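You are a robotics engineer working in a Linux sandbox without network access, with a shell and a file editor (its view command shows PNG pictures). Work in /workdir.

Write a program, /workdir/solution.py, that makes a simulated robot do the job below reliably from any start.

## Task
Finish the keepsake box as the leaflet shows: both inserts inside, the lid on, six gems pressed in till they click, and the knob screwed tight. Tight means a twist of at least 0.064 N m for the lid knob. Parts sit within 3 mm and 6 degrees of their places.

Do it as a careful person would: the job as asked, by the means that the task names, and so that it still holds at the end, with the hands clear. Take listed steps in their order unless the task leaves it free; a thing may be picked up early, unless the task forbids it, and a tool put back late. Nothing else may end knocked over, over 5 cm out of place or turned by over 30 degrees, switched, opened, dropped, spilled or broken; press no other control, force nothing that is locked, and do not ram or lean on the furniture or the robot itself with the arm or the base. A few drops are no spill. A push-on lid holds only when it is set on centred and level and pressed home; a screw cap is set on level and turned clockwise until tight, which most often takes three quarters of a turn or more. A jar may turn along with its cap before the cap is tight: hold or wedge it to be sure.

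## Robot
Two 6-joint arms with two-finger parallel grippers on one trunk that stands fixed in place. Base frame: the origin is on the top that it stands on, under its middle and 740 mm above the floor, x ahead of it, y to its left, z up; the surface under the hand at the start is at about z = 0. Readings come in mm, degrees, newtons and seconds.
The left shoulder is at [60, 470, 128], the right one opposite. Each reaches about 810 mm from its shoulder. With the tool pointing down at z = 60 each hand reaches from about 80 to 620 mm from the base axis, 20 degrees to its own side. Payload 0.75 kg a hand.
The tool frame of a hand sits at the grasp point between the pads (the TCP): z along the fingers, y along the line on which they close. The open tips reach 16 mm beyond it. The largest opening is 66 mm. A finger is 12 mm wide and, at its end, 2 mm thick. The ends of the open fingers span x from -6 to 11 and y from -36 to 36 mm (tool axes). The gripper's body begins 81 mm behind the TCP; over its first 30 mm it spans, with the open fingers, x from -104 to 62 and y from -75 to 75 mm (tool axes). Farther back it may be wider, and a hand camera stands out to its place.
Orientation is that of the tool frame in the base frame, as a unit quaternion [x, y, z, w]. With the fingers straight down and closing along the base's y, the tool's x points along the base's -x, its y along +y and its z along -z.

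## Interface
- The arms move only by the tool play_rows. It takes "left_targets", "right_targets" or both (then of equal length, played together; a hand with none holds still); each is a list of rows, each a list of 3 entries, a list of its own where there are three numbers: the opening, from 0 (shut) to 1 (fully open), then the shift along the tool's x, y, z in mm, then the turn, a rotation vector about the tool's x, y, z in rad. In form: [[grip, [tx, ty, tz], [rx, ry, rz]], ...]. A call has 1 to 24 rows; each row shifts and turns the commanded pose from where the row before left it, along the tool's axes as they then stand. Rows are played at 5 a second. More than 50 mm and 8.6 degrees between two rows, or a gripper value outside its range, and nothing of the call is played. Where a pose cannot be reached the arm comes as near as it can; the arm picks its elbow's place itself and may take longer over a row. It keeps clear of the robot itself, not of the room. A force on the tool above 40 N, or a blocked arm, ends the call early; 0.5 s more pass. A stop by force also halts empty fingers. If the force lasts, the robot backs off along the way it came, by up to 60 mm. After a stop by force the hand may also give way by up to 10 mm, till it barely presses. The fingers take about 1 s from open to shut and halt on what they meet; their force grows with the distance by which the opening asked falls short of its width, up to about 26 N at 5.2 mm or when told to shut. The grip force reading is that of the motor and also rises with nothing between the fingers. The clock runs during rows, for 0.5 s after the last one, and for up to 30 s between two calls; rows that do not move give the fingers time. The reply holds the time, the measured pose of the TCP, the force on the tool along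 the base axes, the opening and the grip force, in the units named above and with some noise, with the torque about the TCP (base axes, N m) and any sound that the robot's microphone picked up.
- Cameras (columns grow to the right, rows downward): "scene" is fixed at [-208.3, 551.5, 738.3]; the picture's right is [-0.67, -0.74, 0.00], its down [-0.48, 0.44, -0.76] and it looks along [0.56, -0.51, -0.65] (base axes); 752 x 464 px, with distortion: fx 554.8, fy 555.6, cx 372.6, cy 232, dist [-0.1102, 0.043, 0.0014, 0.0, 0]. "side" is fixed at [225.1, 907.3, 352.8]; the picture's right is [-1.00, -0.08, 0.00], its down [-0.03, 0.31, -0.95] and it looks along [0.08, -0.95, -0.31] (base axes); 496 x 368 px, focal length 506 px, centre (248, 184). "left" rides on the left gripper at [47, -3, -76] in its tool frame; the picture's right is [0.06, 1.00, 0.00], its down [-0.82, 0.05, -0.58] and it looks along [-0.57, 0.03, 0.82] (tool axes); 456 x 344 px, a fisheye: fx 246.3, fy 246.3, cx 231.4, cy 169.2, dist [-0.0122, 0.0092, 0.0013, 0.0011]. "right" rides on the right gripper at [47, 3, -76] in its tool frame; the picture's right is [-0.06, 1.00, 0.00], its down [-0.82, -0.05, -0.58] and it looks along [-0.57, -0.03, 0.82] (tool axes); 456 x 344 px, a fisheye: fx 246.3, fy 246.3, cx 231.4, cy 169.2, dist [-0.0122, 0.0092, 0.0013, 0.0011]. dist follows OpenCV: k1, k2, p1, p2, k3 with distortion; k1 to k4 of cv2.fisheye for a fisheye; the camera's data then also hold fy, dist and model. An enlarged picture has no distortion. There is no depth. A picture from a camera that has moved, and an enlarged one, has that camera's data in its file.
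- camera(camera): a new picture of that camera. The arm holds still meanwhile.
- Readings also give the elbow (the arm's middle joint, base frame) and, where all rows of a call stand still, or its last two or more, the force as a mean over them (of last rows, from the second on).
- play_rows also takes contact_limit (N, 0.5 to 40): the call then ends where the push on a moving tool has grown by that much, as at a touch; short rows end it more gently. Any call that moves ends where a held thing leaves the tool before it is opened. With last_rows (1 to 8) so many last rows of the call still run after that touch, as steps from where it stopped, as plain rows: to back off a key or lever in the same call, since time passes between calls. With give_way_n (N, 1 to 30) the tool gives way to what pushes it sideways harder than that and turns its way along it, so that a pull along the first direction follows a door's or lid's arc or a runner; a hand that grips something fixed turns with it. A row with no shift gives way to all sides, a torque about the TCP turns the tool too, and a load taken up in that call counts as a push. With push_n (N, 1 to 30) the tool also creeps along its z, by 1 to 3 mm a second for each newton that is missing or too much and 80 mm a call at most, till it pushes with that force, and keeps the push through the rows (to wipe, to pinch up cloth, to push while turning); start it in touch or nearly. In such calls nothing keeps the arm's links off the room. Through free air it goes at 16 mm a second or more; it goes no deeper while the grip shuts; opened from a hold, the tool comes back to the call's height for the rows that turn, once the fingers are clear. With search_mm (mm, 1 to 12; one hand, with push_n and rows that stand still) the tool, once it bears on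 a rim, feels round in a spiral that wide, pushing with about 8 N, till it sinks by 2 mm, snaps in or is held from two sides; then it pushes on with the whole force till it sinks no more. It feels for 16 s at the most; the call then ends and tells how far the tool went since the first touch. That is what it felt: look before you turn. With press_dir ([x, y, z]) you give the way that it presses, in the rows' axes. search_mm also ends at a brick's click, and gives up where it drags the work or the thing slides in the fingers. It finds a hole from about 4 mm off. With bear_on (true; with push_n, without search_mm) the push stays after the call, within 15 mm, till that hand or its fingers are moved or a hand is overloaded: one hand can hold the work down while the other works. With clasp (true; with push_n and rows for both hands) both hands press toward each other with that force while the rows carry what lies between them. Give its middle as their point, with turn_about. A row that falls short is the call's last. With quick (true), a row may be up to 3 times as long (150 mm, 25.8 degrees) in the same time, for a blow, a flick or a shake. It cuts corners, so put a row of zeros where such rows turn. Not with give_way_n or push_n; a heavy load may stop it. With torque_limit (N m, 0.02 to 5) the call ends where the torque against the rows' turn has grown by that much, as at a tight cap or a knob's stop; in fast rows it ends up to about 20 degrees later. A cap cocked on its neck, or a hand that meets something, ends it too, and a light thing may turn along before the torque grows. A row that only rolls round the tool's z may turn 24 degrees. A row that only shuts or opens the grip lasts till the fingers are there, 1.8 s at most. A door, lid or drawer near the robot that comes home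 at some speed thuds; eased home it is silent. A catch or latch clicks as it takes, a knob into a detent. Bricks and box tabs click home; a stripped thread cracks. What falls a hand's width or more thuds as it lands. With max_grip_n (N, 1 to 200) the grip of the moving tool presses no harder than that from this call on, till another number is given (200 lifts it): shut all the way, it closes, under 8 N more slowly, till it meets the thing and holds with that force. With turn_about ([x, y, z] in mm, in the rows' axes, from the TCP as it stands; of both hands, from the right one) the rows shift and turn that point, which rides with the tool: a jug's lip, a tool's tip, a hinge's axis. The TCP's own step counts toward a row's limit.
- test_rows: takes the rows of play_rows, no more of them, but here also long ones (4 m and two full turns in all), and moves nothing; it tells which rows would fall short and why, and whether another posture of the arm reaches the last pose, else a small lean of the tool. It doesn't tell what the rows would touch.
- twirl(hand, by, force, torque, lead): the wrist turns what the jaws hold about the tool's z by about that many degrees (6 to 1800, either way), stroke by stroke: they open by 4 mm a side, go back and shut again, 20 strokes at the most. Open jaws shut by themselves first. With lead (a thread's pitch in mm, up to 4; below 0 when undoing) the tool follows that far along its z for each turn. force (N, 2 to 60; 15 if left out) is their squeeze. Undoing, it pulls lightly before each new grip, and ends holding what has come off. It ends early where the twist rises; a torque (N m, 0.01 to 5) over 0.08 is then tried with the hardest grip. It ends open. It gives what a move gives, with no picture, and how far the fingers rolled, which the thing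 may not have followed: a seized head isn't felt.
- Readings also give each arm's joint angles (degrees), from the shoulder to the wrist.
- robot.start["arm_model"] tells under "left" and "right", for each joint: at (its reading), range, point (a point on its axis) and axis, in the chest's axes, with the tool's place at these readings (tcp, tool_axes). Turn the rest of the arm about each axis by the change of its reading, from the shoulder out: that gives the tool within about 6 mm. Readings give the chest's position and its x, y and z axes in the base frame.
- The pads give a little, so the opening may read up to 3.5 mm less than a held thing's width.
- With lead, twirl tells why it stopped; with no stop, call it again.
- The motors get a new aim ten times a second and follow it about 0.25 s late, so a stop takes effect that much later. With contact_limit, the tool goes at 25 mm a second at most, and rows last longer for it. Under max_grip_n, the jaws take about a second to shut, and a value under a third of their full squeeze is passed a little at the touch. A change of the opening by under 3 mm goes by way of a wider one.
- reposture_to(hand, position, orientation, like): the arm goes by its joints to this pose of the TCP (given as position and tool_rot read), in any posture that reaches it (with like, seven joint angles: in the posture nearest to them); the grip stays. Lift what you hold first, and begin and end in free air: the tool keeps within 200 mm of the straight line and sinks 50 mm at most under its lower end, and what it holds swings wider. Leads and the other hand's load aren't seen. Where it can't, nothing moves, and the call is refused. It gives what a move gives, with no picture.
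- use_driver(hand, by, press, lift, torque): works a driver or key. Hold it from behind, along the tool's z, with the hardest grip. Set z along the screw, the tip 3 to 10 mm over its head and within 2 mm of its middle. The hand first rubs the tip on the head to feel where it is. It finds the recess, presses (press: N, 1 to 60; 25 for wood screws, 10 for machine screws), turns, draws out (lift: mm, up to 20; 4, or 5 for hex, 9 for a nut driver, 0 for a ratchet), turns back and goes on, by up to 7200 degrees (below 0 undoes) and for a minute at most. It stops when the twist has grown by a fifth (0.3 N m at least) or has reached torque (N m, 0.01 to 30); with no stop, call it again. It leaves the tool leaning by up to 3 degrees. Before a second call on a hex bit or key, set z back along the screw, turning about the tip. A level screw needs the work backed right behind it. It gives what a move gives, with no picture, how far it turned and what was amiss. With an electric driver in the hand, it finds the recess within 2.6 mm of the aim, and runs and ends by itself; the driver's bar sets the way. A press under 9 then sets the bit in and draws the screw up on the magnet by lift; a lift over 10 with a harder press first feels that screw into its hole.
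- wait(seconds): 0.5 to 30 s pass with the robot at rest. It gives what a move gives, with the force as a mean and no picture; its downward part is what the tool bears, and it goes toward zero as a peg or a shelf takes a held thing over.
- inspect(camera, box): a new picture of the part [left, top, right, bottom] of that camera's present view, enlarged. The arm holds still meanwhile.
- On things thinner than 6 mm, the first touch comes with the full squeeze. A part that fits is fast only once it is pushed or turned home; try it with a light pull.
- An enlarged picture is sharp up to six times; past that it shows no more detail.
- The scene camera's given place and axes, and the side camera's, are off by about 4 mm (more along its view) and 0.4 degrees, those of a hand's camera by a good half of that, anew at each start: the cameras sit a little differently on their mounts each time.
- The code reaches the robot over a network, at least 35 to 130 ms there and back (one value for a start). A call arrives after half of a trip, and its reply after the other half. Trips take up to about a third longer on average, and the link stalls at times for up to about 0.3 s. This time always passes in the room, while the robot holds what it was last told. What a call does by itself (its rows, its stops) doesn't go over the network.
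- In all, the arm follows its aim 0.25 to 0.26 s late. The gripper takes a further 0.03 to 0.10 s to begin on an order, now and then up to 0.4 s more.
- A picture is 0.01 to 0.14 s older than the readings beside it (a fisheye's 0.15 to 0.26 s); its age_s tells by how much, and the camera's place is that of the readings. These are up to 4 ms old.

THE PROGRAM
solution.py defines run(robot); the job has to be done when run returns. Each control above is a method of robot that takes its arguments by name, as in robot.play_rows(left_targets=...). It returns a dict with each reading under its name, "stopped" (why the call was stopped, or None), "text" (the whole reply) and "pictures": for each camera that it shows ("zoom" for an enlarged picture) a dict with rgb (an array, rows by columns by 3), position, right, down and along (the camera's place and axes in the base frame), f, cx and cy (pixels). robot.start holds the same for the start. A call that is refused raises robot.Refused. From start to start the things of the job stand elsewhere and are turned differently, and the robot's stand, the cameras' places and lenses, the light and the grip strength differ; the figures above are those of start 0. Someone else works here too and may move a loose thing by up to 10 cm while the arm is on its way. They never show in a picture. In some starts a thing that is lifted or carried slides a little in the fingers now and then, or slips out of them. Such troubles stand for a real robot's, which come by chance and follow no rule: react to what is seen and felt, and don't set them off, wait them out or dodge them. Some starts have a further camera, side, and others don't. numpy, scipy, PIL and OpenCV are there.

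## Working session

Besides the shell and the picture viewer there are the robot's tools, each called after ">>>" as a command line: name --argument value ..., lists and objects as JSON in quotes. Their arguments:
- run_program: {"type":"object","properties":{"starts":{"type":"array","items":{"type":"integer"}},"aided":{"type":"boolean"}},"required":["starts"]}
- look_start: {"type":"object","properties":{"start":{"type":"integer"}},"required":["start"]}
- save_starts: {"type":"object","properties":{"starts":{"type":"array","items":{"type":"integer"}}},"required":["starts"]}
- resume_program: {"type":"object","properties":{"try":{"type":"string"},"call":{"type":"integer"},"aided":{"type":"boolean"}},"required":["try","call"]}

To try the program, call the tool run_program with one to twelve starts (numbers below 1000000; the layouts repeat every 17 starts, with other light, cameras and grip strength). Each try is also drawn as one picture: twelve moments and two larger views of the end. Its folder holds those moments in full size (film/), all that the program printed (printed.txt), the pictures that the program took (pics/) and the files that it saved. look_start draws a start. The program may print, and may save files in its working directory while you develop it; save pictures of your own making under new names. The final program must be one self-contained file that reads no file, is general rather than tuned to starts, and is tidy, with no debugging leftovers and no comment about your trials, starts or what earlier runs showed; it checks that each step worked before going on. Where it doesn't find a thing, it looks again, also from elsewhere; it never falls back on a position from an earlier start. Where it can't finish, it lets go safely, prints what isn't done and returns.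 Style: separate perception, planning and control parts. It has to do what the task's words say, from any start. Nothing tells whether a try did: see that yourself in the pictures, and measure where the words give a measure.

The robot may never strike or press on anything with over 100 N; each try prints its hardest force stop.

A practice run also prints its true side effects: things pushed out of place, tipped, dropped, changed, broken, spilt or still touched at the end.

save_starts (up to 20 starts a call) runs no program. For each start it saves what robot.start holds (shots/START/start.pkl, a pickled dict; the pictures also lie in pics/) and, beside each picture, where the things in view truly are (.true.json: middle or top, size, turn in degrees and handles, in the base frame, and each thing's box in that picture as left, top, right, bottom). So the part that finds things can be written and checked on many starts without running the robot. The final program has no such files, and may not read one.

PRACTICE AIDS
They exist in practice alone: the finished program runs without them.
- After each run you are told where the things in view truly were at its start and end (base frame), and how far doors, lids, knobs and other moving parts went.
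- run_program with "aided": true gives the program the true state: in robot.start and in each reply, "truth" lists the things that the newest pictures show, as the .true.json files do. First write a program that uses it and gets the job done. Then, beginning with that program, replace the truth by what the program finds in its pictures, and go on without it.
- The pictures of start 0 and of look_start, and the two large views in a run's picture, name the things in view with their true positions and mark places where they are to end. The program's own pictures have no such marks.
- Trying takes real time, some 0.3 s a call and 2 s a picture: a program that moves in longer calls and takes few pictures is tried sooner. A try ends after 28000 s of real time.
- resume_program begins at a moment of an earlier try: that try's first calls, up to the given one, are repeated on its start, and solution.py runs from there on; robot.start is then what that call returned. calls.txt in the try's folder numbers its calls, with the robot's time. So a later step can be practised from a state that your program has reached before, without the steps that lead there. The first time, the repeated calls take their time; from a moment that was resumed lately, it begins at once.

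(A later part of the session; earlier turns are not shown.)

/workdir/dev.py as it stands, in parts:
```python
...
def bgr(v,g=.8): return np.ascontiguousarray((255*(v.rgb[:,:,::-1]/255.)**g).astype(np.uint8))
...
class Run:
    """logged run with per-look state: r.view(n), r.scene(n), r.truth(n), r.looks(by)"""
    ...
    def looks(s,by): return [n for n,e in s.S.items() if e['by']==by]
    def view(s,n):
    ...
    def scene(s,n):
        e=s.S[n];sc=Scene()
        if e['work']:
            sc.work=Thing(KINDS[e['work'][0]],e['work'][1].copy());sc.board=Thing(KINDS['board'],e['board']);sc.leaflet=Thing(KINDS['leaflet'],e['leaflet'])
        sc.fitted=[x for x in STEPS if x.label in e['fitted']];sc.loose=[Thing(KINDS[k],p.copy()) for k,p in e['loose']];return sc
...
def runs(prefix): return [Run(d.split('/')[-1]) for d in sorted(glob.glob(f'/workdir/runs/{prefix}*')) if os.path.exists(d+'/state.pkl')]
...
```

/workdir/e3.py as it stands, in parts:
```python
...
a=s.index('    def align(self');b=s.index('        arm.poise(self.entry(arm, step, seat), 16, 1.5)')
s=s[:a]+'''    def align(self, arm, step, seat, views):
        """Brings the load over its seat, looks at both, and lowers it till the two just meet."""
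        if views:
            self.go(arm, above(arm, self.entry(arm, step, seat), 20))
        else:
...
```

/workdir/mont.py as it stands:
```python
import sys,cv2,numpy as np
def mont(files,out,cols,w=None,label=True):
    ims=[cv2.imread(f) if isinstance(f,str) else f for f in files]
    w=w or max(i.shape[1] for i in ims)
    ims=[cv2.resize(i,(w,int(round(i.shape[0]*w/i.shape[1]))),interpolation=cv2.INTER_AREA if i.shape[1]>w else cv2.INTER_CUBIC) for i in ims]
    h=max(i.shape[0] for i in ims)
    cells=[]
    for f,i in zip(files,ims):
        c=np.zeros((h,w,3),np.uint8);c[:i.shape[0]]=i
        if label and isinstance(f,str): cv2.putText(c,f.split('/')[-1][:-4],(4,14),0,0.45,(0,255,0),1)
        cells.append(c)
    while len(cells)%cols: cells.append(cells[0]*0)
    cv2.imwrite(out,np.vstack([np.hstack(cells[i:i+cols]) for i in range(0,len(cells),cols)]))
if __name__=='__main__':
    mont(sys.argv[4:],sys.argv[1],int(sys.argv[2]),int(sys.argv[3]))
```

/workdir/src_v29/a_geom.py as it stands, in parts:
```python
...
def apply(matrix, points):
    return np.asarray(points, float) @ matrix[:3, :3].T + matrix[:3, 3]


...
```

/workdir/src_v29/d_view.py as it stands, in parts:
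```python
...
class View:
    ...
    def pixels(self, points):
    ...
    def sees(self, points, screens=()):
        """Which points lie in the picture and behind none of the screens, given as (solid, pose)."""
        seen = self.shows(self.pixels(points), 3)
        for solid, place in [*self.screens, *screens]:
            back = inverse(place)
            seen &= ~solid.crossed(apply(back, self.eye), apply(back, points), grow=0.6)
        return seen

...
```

>>> run_program --starts '[238,242,243]' --aided true

```text
start 238: the program ran to its end; ended at 1783 s after 694 calls; force stops 0; side effects: none; picture: runs/030_start238/film.png
truly, at the start (base frame, mm): ring insert middle [264.0, 269.0, 20.0], turned -128.0 degrees; earring insert middle [213.0, -136.0, 19.0], turned 92.0 degrees; keepsake box lid middle [393.0, 331.0, 20.0], turned 109.0 degrees; oval gem middle [527.0, -203.0, 6.0], turned -135.0 degrees; oval gem middle [295.0, -22.0, 14.0], turned 38.0 degrees; square gem middle [210.0, -290.0, 14.0], turned -93.0 degrees; square gem middle [474.0, -224.0, 14.0], turned -24.0 degrees; round gem middle [229.0, 3.0, 14.0], turned -153.0 degrees; round gem middle [330.0, -104.0, 14.0], turned -132.0 degrees; lid knob middle [334.0, -392.0, 14.0], turned -29.0 degrees; keepsake box middle [370.0, 37.0, 28.0], turned -90.0 degrees; yellow oval gem middle [320.0, -173.0, 14.0], turned -70.0 degrees; keepsake box project board middle [350.0, 37.0, 4.0], turned -90.0 degrees; red square gem middle [265.0, -228.0, 14.0], turned -70.0 degrees; keepsake box leaflet middle [600.0, 37.0, 133.0], turned -90.0 degrees; pink t-shirt middle [326.0, 577.0, 32.0], its own corners (two of the hem, then the upper outer ends) [[240.0,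 562.0, 2.0], [318.0, 581.0, 1.0], [374.0, 478.0, 1.0], [269.0, 650.0, 1.0]], the middle of its top edge [415.0, 549.0, 2.0], 20% lying open
truly, at the end (base frame, mm): ring insert middle [372.0, 88.0, 26.0], turned -90.0 degrees; earring insert middle [374.0, -15.0, 25.0], turned 90.0 degrees; keepsake box lid middle [373.0, 37.0, 54.0], turned 90.0 degrees; oval gem middle [373.0, 1.0, 64.0], turned 89.0 degrees; oval gem middle [372.0, 73.0, 64.0], turned 90.0 degrees; square gem middle [373.0, -25.0, 64.0], turned -90.0 degrees; square gem middle [372.0, 99.0, 64.0], turned -89.0 degrees; round gem middle [372.0, 124.0, 64.0], turned -151.0 degrees; round gem middle [373.0, -50.0, 64.0], turned -103.0 degrees; lid knob middle [334.0, -392.0, 14.0], turned -29.0 degrees; red square gem middle [265.0, -228.0, 14.0], turned -70.0 degrees; pink t-shirt middle [326.0, 577.0, 32.0], its own corners (two of the hem, then the upper outer ends) [[240.0, 562.0, 2.0], [318.0, 581.0, 1.0], [374.0, 478.0, 1.0], [269.0, 650.0, 1.0]], the middle of its top edge [415.0, 549.0, 2.0], 20% lying open; yellow oval gem middle [320.0, -173.0, 14.0], turned -70.0 degrees; keepsake box middle [373.0, 37.0, 28.0], turned -90.0 degrees; keepsake box project board middle [350.0, 37.0, 4.0], turned -90.0 degrees
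Fitting the knob: what was taken for the knob is something else, or lies upside down.
Fitting the knob: the knob isn't where it was.
Fitting the knob: the knob isn't where it was.
Fitting the knob: the knob isn't where it was.
Fitting the knob: the knob isn't where it was.
Fitting the knob: the knob isn't where it was.
Fitting the knob: the knob isn't where it was.
Not done: the knob.

start 242: the program ran to its end; ended at 741 s after 306 calls; force stops 0; side effects: none; picture: runs/030_start242/film.png
truly, at the start (base frame, mm): ring insert middle [285.0, 319.0, 20.0], turned 148.0 degrees; earring insert middle [420.0, -400.0, 11.0], turned -49.0 degrees; keepsake box lid middle [269.0, 129.0, 20.0], turned 88.0 degrees; oval gem middle [292.0, 2.0, 14.0], turned 89.0 degrees; oval gem middle [227.0, -193.0, 14.0], turned 178.0 degrees; square gem middle [446.0, -67.0, 14.0], turned 139.0 degrees; square gem middle [205.0, 27.0, 14.0], turned 59.0 degrees; round gem middle [291.0, -394.0, 6.0], turned -90.0 degrees; round gem middle [259.0, -340.0, 6.0], turned 52.0 degrees; lid knob middle [219.0, -310.0, 22.0], turned -105.0 degrees; yellow oval gem middle [320.0, -173.0, 14.0], turned -70.0 degrees; red square gem middle [265.0, -228.0, 14.0], turned -70.0 degrees; keepsake box middle [370.0, 37.0, 28.0], turned -90.0 degrees; keepsake box project board middle [350.0, 37.0, 4.0], turned -90.0 degrees; keepsake box leaflet middle [605.0, 12.0, 133.0], turned -90.0 degrees
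truly, at the end (base frame, mm): ring insert middle [375.0, 91.0, 26.0], turned 91.0 degrees; earring insert middle [375.0, -13.0, 25.0], turned 90.0 degrees; keepsake box lid middle [269.0, 129.0, 20.0], turned 88.0 degrees; oval gem middle [292.0, 2.0, 14.0], turned 89.0 degrees; oval gem middle [227.0, -193.0, 14.0], turned 177.0 degrees; square gem middle [446.0, -67.0, 14.0], turned 139.0 degrees; square gem middle [205.0, 27.0, 14.0], turned 59.0 degrees; round gem middle [291.0, -394.0, 6.0], turned -90.0 degrees; round gem middle [259.0, -340.0, 6.0], turned 52.0 degrees; lid knob middle [219.0, -310.0, 22.0], turned -105.0 degrees; red square gem middle [265.0, -228.0, 14.0], turned -70.0 degrees; pink t-shirt middle [326.0, 576.0, 32.0], its own corners (two of the hem, then the upper outer ends) [[241.0, 562.0, 2.0], [318.0, 580.0, 1.0], [374.0, 478.0, 1.0], [269.0, 650.0, 1.0]], the middle of its top edge [416.0, 549.0, 2.0], 20% lying open; yellow oval gem middle [320.0, -173.0, 14.0], turned -70.0 degrees; keepsake box middle [375.0, 39.0, 28.0], turned -89.0 degrees; keepsake box project board middle [350.0, 37.0, 4.0], turned -90.0 degrees
Fitting the lid: the lid isn't where it was.
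Fitting the lid: the lid isn't where it was.
Fitting the lid: the lid isn't where it was.
Fitting the lid: the lid isn't where it was.
Fitting the lid: the lid isn't where it was.
Fitting the lid: the lid isn't where it was.
Fitting the lid: the lid isn't where it was.
Not done: the lid, the left oval gem, the right oval gem, the left square gem, the right square gem, the left round gem, the right round gem, the knob.

start 243: the program ran to its end; ended at 748 s after 304 calls; force stops 0; side effects: none; picture: runs/030_start243/film.png
truly, at the start (base frame, mm): ring insert middle [226.0, 63.0, 20.0], turned -74.0 degrees; earring insert middle [428.0, -386.0, 16.0], turned -2.0 degrees; keepsake box lid middle [433.0, 272.0, 20.0], turned 93.0 degrees; oval gem middle [275.0, -133.0, 14.0], turned -15.0 degrees; oval gem middle [243.0, -347.0, 14.0], turned -30.0 degrees; square gem middle [131.0, -57.0, 6.0], turned -3.0 degrees; square gem middle [432.0, 8.0, 14.0], turned 10.0 degrees; round gem middle [510.0, -293.0, 6.0], turned 135.0 degrees; round gem middle [556.0, -279.0, 6.0], turned 110.0 degrees; lid knob middle [417.0, -452.0, 14.0], turned -130.0 degrees; yellow oval gem middle [320.0, -223.0, 14.0], turned -70.0 degrees; red square gem middle [265.0, -278.0, 14.0], turned -70.0 degrees; keepsake box middle [370.0, -13.0, 28.0], turned -90.0 degrees; keepsake box project board middle [350.0, -13.0, 4.0], turned -90.0 degrees; keepsake box leaflet middle [602.0, 12.0, 133.0], turned -90.0 degrees
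truly, at the end (base frame, mm): ring insert middle [372.0, 37.0, 26.0], turned -90.0 degrees; earring insert middle [373.0, -66.0, 25.0], turned 90.0 degrees; keepsake box lid middle [433.0, 272.0, 20.0], turned 93.0 degrees; oval gem middle [275.0, -133.0, 14.0], turned -15.0 degrees; oval gem middle [243.0, -347.0, 14.0], turned -30.0 degrees; square gem middle [131.0, -57.0, 6.0], turned -3.0 degrees; square gem middle [432.0, 8.0, 14.0], turned 10.0 degrees; round gem middle [510.0, -293.0, 6.0], turned 135.0 degrees; round gem middle [556.0, -279.0, 6.0], turned 110.0 degrees; lid knob middle [417.0, -452.0, 14.0], turned -130.0 degrees; red square gem middle [265.0, -278.0, 14.0], turned -70.0 degrees; pink t-shirt middle [326.0, 526.0, 32.0], its own corners (two of the hem, then the upper outer ends) [[241.0, 512.0, 2.0], [318.0, 530.0, 1.0], [374.0, 428.0, 1.0], [269.0, 600.0, 1.0]], the middle of its top edge [416.0, 499.0, 2.0], 20% lying open; yellow oval gem middle [320.0, -223.0, 14.0], turned -70.0 degrees
Fitting the lid: the lid isn't where it was.
Fitting the lid: the lid isn't where it was.
Fitting the lid: the lid isn't where it was.
Fitting the lid: the lid isn't where it was.
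Fitting the lid: the lid isn't where it was.
Fitting the lid: the lid isn't where it was.
Fitting the lid: the lid isn't where it was.
Not done: the lid, the left oval gem, the right oval gem, the left square gem, the right square gem, the left round gem, the right round gem, the knob.
```

```bash
cd /workdir; export OMP_NUM_THREADS=1; for s in 242 243; do echo == $s; grep -E "found lid|examine lid|fit lid|SETBACK" runs/030_start$s/notes.txt | tr -s ' ' | cut -c1-90 | head -9; done; echo == 238; grep -E "found knob|examine knob|SETBACK" runs/030_start238/notes.txt | tr -s ' ' | cut -c1-90; cat > t106.py <<'EOF'
from dev import *
ims=[]
for s,k in ((242,2),(243,2),(238,2)):
    r=Run(f'030_start{s}')
    for n in r.looks('examine')[-7:][:k]:
        im=bgr(r.view(n),1);cv2.putText(im,f'{s} {n}',(4,20),0,.7,(0,255,0),2);ims.append(im)
mont(ims,'v/a.png',6,230)
EOF
rm -f v/a.png; python3 t106.py
```

```text
== 242
24 found lid 0.51 [268. 134. 4.]
116 SETBACK the lid the lid isn't where it was
139 found lid 0.49 [268. 134. 4.]
149 SETBACK the lid the lid isn't where it was
171 found lid 0.49 [268. 134. 4.]
180 SETBACK the lid the lid isn't where it was
202 found lid 0.49 [268. 134. 4.]
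210 SETBACK the lid the lid isn't where it was
233 found lid 0.50 [268. 134. 4.]
== 243
24 found lid 0.51 [444. 266. 4.]
113 SETBACK the lid the lid isn't where it was
136 found lid 0.48 [444. 266. 4.]
146 SETBACK the lid the lid isn't where it was
169 found lid 0.51 [444. 266. 4.]
178 SETBACK the lid the lid isn't where it was
201 found lid 0.51 [444. 266. 4.]
209 SETBACK the lid the lid isn't where it was
232 found lid 0.48 [444. 266. 4.]
== 238
24 found knob 0.77 [ 338. -388. 4.]
485 examine knob right [0.02 0.03 0.04] [ 0.06 179.85 77.92]
485 SETBACK the knob what was taken for the knob is something else, or lies upside down
509 found knob 0.48 [ 338. -390. 4.]
521 SETBACK the knob the knob isn't where it was
544 found knob 0.73 [ 336. -386. 4.]
555 SETBACK the knob the knob isn't where it was
578 found knob 0.80 [ 336. -388. 4.]
589 SETBACK the knob the knob isn't where it was
613 found knob 0.45 [ 338. -390. 4.]
625 SETBACK the knob the knob isn't where it was
648 found knob 0.70 [ 336. -386. 4.]
659 SETBACK the knob the knob isn't where it was
682 found knob 0.79 [ 336. -386. 4.]
692 SETBACK the knob the knob isn't where it was
```

View /workdir/v/a.png

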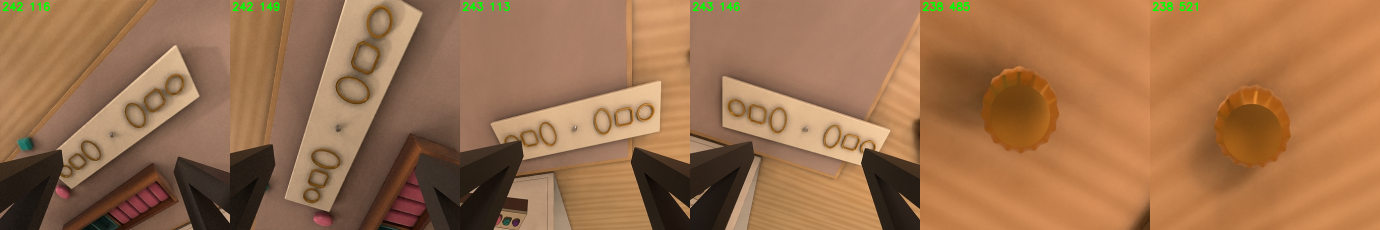

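```bash
cd /workdir; export OMP_NUM_THREADS=1; sed -n 51,109p src/g_find.py; grep -n "class HandView" -A16 src/*.py | cut -d- -f3- ; cat > t107.py <<'EOF'
from dev import *
out={}
for r in runs('02[14568]')+runs('030'):
    sc=r.scene(max(r.S));rows={'left':[],'right':[]}
    for n in r.looks('survey')[:10]:
        v=r.view(n);level=np.log(v.rgb+12.0)
        c=np.dstack([level[...,0]-level[...,1],level[...,2]-level[...,1],level.mean(axis=2)])
        spots=apply(sc.board.place,np.mgrid[-340:341:20,-130:131:20,0:1].reshape(3,-1).T)
        x,y=v.pixels(spots[v.sees(spots)]).astype(int).T
        if len(y)>60: rows[r.S[n]['side']].append(np.median(c[y,x],axis=0))
    out[r.name]={k:np.array(v) for k,v in rows.items()}
pickle.dump(out,open('casts.pkl','wb'))
M=np.array([[np.median(v[s],0) for s in('left','right')] for v in out.values()]);N=list(out)
print(len(M),'mean',M.mean((0,1)),'sd',M.std((0,1)),'min',M.min((0,1)),'max',M.max((0,1)))
print('left-right sd',(M[:,0]-M[:,1]).std(0),'within sd',np.mean([v[s].std(0) for v in out.values() for s in v],0))
for i in np.argsort(M[:,:,1].min(1))[:6]: print(N[i],M[i,0],M[i,1])
for i in np.argsort(M[:,:,1].max(1))[-2:]: print(N[i],M[i,0],M[i,1])
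EOF
python3 t107.py
```

```text
class Chart:
    """The table as from straight above, put together from several views."""

    CELL = 2.0
    CORNER = np.array([0.0, -640.0])
    CELLS = (352, 640)

    def __init__(self, views, board=None):
        self.views = views
        self.shares = [hue_shares(view, board) for view in views]
        self.ignore([])

    def ignore(self, screens):
        self.masks = [unscreened(view, screens) for view in self.views]

    def likeness(self, hue, height):
        """How much each cell of a level plane looks like the colour; near and steep views count most."""
        coarse = np.array(self.CELLS) // 4
        spots = self.CORNER + self.CELL * (np.indices(coarse).reshape(2, -1).T * 4 + 1.5)
        spots = np.c_[spots, np.full(len(spots), height)]
        total, weights = np.zeros(self.CELLS, np.float32), np.full(self.CELLS, 1e-3, np.float32)
        for view, shares, mask in zip(self.views, self.shares, self.masks):
            nearness = (300 * (view.eye[2] - height) / ((spots - view.eye) ** 2).sum(axis=1)) ** 3
            layers = np.c_[view.pixels(spots), nearness].reshape(*coarse, 3).astype(np.float32)
            columns, rows, nearness = cv2.split(cv2.resize(layers, self.CELLS[::-1]))
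            weight = nearness * cv2.remap(mask, columns, rows, cv2.INTER_LINEAR)
            total += weight * cv2.remap(shares[hue], columns, rows, cv2.INTER_LINEAR)
            weights += weight
        return total / weights

    def bands(self, kind, yaw):
        """Weights that average over a band just inside the footprint, and over one outside it."""
        band = min(kind.size[1] / 2, 24 if kind.size[1] > 100 else 12)
        count = int((np.hypot(*np.maximum(-kind.low, kind.high)[:2]) + band + 4) / self.CELL)
        spots = self.CELL * np.mgrid[-count:count + 1, -count:count + 1].reshape(2, -1).T @ turn("z", yaw)[:2, :2]
        if kind.small:
            depth = (1 - np.linalg.norm(spots / kind.high[:2], axis=1)) * kind.high[1]
        else:
            depth = np.minimum(spots - kind.low[:2], kind.high[:2] - spots).min(axis=1)
        inner, outer = (depth > 0) & (depth < band), (depth < -3) & (depth > -3 - band)
        if kind.name == "leaflet":
            inner, outer = inner & (spots[:, 1] < 40), outer & (spots[:, 1] < 40)
        return [(cells / cells.sum()).reshape(2 * count + 1, -1).astype(np.float32) for cells in (inner, outer)]

    def search(self, kind, foot, count, yaws=None):
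        """The places where such a thing, standing at this height, is most likely to be, as (score, place)."""
        height = foot + (0 if kind.name == "leaflet" else 0.75 * kind.high[2])
        likeness = self.likeness(kind.hue, height)
        layers = likeness, likeness + 0.4 * self.likeness("clutter", height)
        if yaws is None:
            yaws = np.arange(0, 180, 1500 / (kind.size[0] + 50)) if kind.period == 180 else [0]
        scores = np.array([np.subtract(*[cv2.filter2D(layer, -1, band, borderType=cv2.BORDER_REPLICATE)
                                         for layer, band in zip(layers, self.bands(kind, yaw))]) for yaw in yaws])
        best = scores.max(axis=0)
        peaks = np.argwhere((best == ndimage.maximum_filter(best, int(kind.size[1] / self.CELL) + 3)) & (best > 0.05))
        peaks = sorted(map(tuple, peaks), key=lambda peak: -best[peak])[:count]
        return [(best[peak], shift(*(self.CORNER + self.CELL * np.array(peak)), foot)
                 @ turn("z", yaws[scores[:, peak[0], peak[1]].argmax()])) for peak in peaks]
src/f_calib.py:11:class HandView(View):
    """A picture of a hand camera, posed by the joint readings and the present calibration."""

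    def __init__(self, picture, model, q, width):
        super().__init__(picture)
        self.picture, self.model, self.q, self.width = picture, model, q, width
        self.refresh()

    def refresh(self):
        self.tool = self.model.tool(self.q)
        self.camera = self.tool @ self.model.mount
        self.screens = fingers(self.tool, self.width)


def calibrate_mount(model, views):
    """Finds where the camera sits on the hand from the open fingertips in its pictures."""
    tips = Fingertips(np.mean([view.width for view in views]))
55 mean [ 0.16 -0.1   4.95] sd [0.04 0.04 0.13] min [ 0.09 -0.23  4.62] max [ 0.36 -0.01  5.27]
left-right sd [0.05 0.03 0.11] within sd [0.   0.   0.06]
030_start238 [ 0.11 -0.09  4.92] [ 0.36 -0.23  5.07]
030_start243 [ 0.27 -0.2   4.82] [ 0.14 -0.12  4.93]
030_start242 [ 0.26 -0.18  4.73] [ 0.17 -0.12  4.79]
025_start150 [ 0.15 -0.18  4.86] [ 0.16 -0.13  5.06]
028_start189 [ 0.17 -0.14  4.86] [ 0.22 -0.17  4.85]
021_start104 [ 0.16 -0.16  4.83] [ 0.15 -0.15  5.09]
026_start186 [ 0.12 -0.01  4.8 ] [ 0.12 -0.01  4.99]
025_start149 [ 0.11 -0.01  5.22] [ 0.11 -0.03  5.15]
```

```bash
cd /workdir && ls && wc -l src/* && cat src/g_find.py
```

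```text
__pycache__
casts.pkl
dev.py
e.py
e1.py
e2.py
e3.py
e4.py
e5.py
e6.py
e7.py
e8.py
exp_head.py
final_try.py
final_v29.py
inject.py
knobs.pkl
l0.pkl
l1.pkl
larges.pkl
mk.sh
mkexp.sh
mkfinal.py
mkres.py
mkset.py
mont.py
o1.txt
o2.txt
pics
plot.py
r1.py
r2.py
r3.py
r9.py
rec.py
replay.py
runs
seats.pkl
seats2.pkl
set.pkl
shots
solution.py
src
src_v17
src_v19
src_v20
src_v21
src_v23
src_v24
src_v25
src_v27
src_v29
start0
sub.py
t1.py
t10.py
t100.py
t101.py
t102.py
t103.py
t104.py
t105.py
t106.py
t107.py
t11.py
t12.py
t13.py
t14.py
t15.py
t16.py
t17.py
t18.py
t19.py
t2.py
t20.py
t21.py
t22.py
t23.py
t24.py
t25.py
t26.py
t27.py
t28.py
t29.py
t3.py
t30.py
t31.py
t32.py
t33.py
t34.py
t35.py
t36.py
t37.py
t38.py
t39.py
t4.py
t40.py
t41.py
t42.py
t43.py
t44.py
t45.py
t46.py
t47.py
t48.py
t49.py
t5.py
t50.py
t51.py
t52.py
t53.py
t54.py
t55.py
t56.py
t57.py
t58.py
t59.py
t6.py
t60.py
t61.py
t62.py
t63.py
t64.py
t65.py
t66.py
t67.py
t68.py
t7.py
t70.py
t71.py
t72.py
t73.py
t74.py
t75.py
t76.py
t77.py
t78.py
t79.py
t8.py
t80.py
t81.py
t82.py
t83.py
t84.py
t85.py
t86.py
t87.py
t88.py
t89.py
t9.py
t90.py
t91.py
t92.py
t93.py
t94.py
t95.py
t96.py
t97.py
t98.py
t99.py
undef.py
v
    74 src/a_geom.py
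    91 src/b_kin.py
   242 src/d_view.py
   273 src/e_parts.py
    71 src/f_calib.py
   109 src/g_find.py
   298 src/h_scene.py
   371 src/k_plan.py
   236 src/m_arm.py
   375 src/p_job.py
  2140 total


# ======================================================================================
# Perception: searching the table for things by their colour and footprint
# ======================================================================================

# Colours as log(red / green), log(blue / green) and log brightness, less those of the board
PALETTE = {"board": (0, 0, 0), "wood": (0.01, -0.22, -0.05), "cream": (-0.08, -0.04, 0.3), "brown": (0.16, -0.15, -1.0),
           "grey": (-0.14, 0.1, -1.1), "pink": (0.42, 0.26, 0), "purple": (0.3, 0.66, -0.3), "teal": (-0.75, 0.06, -0.6),
           "gold": (0.1, -0.62, -0.15), "yellow": (0.02, -1.0, 0), "red": (0.92, 0.13, -0.57)}
BOARD_COLOUR = np.array([0.14, -0.1, 4.96])
COLOUR_SPREAD = np.array([0.08, 0.08, 0.35])


def hue_shares(view, board):
    """For each pixel, how much it looks like each colour of the palette. The board sets the white balance."""
    level = np.log(view.rgb + 12.0)
    colours = np.dstack([level[..., 0] - level[..., 1], level[..., 2] - level[..., 1], level.mean(axis=2)])
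    reference = BOARD_COLOUR
    if board is not None:
        spots = apply(board.place, np.mgrid[-340:341:20, -130:131:20, 0:1].reshape(3, -1).T)
        columns, rows = view.pixels(spots[view.sees(spots)]).astype(int).T
        if len(rows) > 60:
            reference = np.clip(np.median(colours[rows, columns], axis=0), *(reference + [[-1.5], [1.5]] * COLOUR_SPREAD))
    colours = ((colours - reference) / COLOUR_SPREAD).astype(np.float32)
    centres = (np.array(list(PALETTE.values())) / COLOUR_SPREAD).astype(np.float32)
    fits = colours @ centres.T - (centres ** 2).sum(axis=1) / 2
    shares = np.exp(fits - fits.max(axis=2, keepdims=True))
    shares = dict(zip(PALETTE, np.moveaxis(shares / shares.sum(axis=2, keepdims=True), 2, 0).copy()))
    shares["clutter"] = 1 - shares["board"] - shares["wood"] - shares["cream"]
    shares["box and inserts"] = shares["brown"] + shares["pink"] + shares["teal"]
    return shares


def coloured(views, hue, points):
    """The share of the points that have this colour, in the view in which it is largest."""
    pixels = [view.pixels(points[view.sees(points)]).astype(int) for view in views]
    return max(hue_shares(view, None)[hue][at[:, 1], at[:, 0]].sum() / max(len(at), 1) for view, at in zip(views, pixels))


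def unscreened(view, screens):
    """A picture that is 1 where none of the screens shows, and 0 where one does."""
    columns, rows = np.meshgrid(*[np.arange(0, size, 4) + 1.5 for size in view.size])
    ends = view.eye + view.rays(np.c_[columns.ravel(), rows.ravel()])
    free = np.ones(len(ends), np.float32)
    for (solid, place), grow in [(screen, 1.5) for screen in view.screens] + [(screen, 5.0) for screen in screens]:
        back = inverse(place)
        free[solid.crossed(apply(back, view.eye), apply(back, ends), grow, beyond=True)] = 0
    return cv2.resize(free.reshape(columns.shape), tuple(view.size.tolist()))


class Chart:
    """The table as from straight above, put together from several views."""

    CELL = 2.0
    CORNER = np.array([0.0, -640.0])
    CELLS = (352, 640)

    def __init__(self, views, board=None):
        self.views = views
        self.shares = [hue_shares(view, board) for view in views]
        self.ignore([])

    def ignore(self, screens):
        self.masks = [unscreened(view, screens) for view in self.views]

    def likeness(self, hue, height):
        """How much each cell of a level plane looks like the colour; near and steep views count most."""
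        coarse = np.array(self.CELLS) // 4
        spots = self.CORNER + self.CELL * (np.indices(coarse).reshape(2, -1).T * 4 + 1.5)
        spots = np.c_[spots, np.full(len(spots), height)]
        total, weights = np.zeros(self.CELLS, np.float32), np.full(self.CELLS, 1e-3, np.float32)
        for view, shares, mask in zip(self.views, self.shares, self.masks):
            nearness = (300 * (view.eye[2] - height) / ((spots - view.eye) ** 2).sum(axis=1)) ** 3
            layers = np.c_[view.pixels(spots), nearness].reshape(*coarse, 3).astype(np.float32)
            columns, rows, nearness = cv2.split(cv2.resize(layers, self.CELLS[::-1]))
            weight = nearness * cv2.remap(mask, columns, rows, cv2.INTER_LINEAR)
            total += weight * cv2.remap(shares[hue], columns, rows, cv2.INTER_LINEAR)
            weights += weight
        return total / weights

    def bands(self, kind, yaw):
        """Weights that average over a band just inside the footprint, and over one outside it."""
        band = min(kind.size[1] / 2, 24 if kind.size[1] > 100 else 12)
        count = int((np.hypot(*np.maximum(-kind.low, kind.high)[:2]) + band + 4) / self.CELL)
        spots = self.CELL * np.mgrid[-count:count + 1, -count:count + 1].reshape(2, -1).T @ turn("z", yaw)[:2, :2]
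        if kind.small:
            depth = (1 - np.linalg.norm(spots / kind.high[:2], axis=1)) * kind.high[1]
        else:
            depth = np.minimum(spots - kind.low[:2], kind.high[:2] - spots).min(axis=1)
        inner, outer = (depth > 0) & (depth < band), (depth < -3) & (depth > -3 - band)
        if kind.name == "leaflet":
            inner, outer = inner & (spots[:, 1] < 40), outer & (spots[:, 1] < 40)
        return [(cells / cells.sum()).reshape(2 * count + 1, -1).astype(np.float32) for cells in (inner, outer)]

    def search(self, kind, foot, count, yaws=None):
        """The places where such a thing, standing at this height, is most likely to be, as (score, place)."""
        height = foot + (0 if kind.name == "leaflet" else 0.75 * kind.high[2])
        likeness = self.likeness(kind.hue, height)
        layers = likeness, likeness + 0.4 * self.likeness("clutter", height)
        if yaws is None:
            yaws = np.arange(0, 180, 1500 / (kind.size[0] + 50)) if kind.period == 180 else [0]
        scores = np.array([np.subtract(*[cv2.filter2D(layer, -1, band, borderType=cv2.BORDER_REPLICATE)
                                         for layer, band in zip(layers, self.bands(kind, yaw))]) for yaw in yaws])
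        best = scores.max(axis=0)
        peaks = np.argwhere((best == ndimage.maximum_filter(best, int(kind.size[1] / self.CELL) + 3)) & (best > 0.05))
        peaks = sorted(map(tuple, peaks), key=lambda peak: -best[peak])[:count]
        return [(best[peak], shift(*(self.CORNER + self.CELL * np.array(peak)), foot)
                 @ turn("z", yaws[scores[:, peak[0], peak[1]].argmax()])) for peak in peaks]
```

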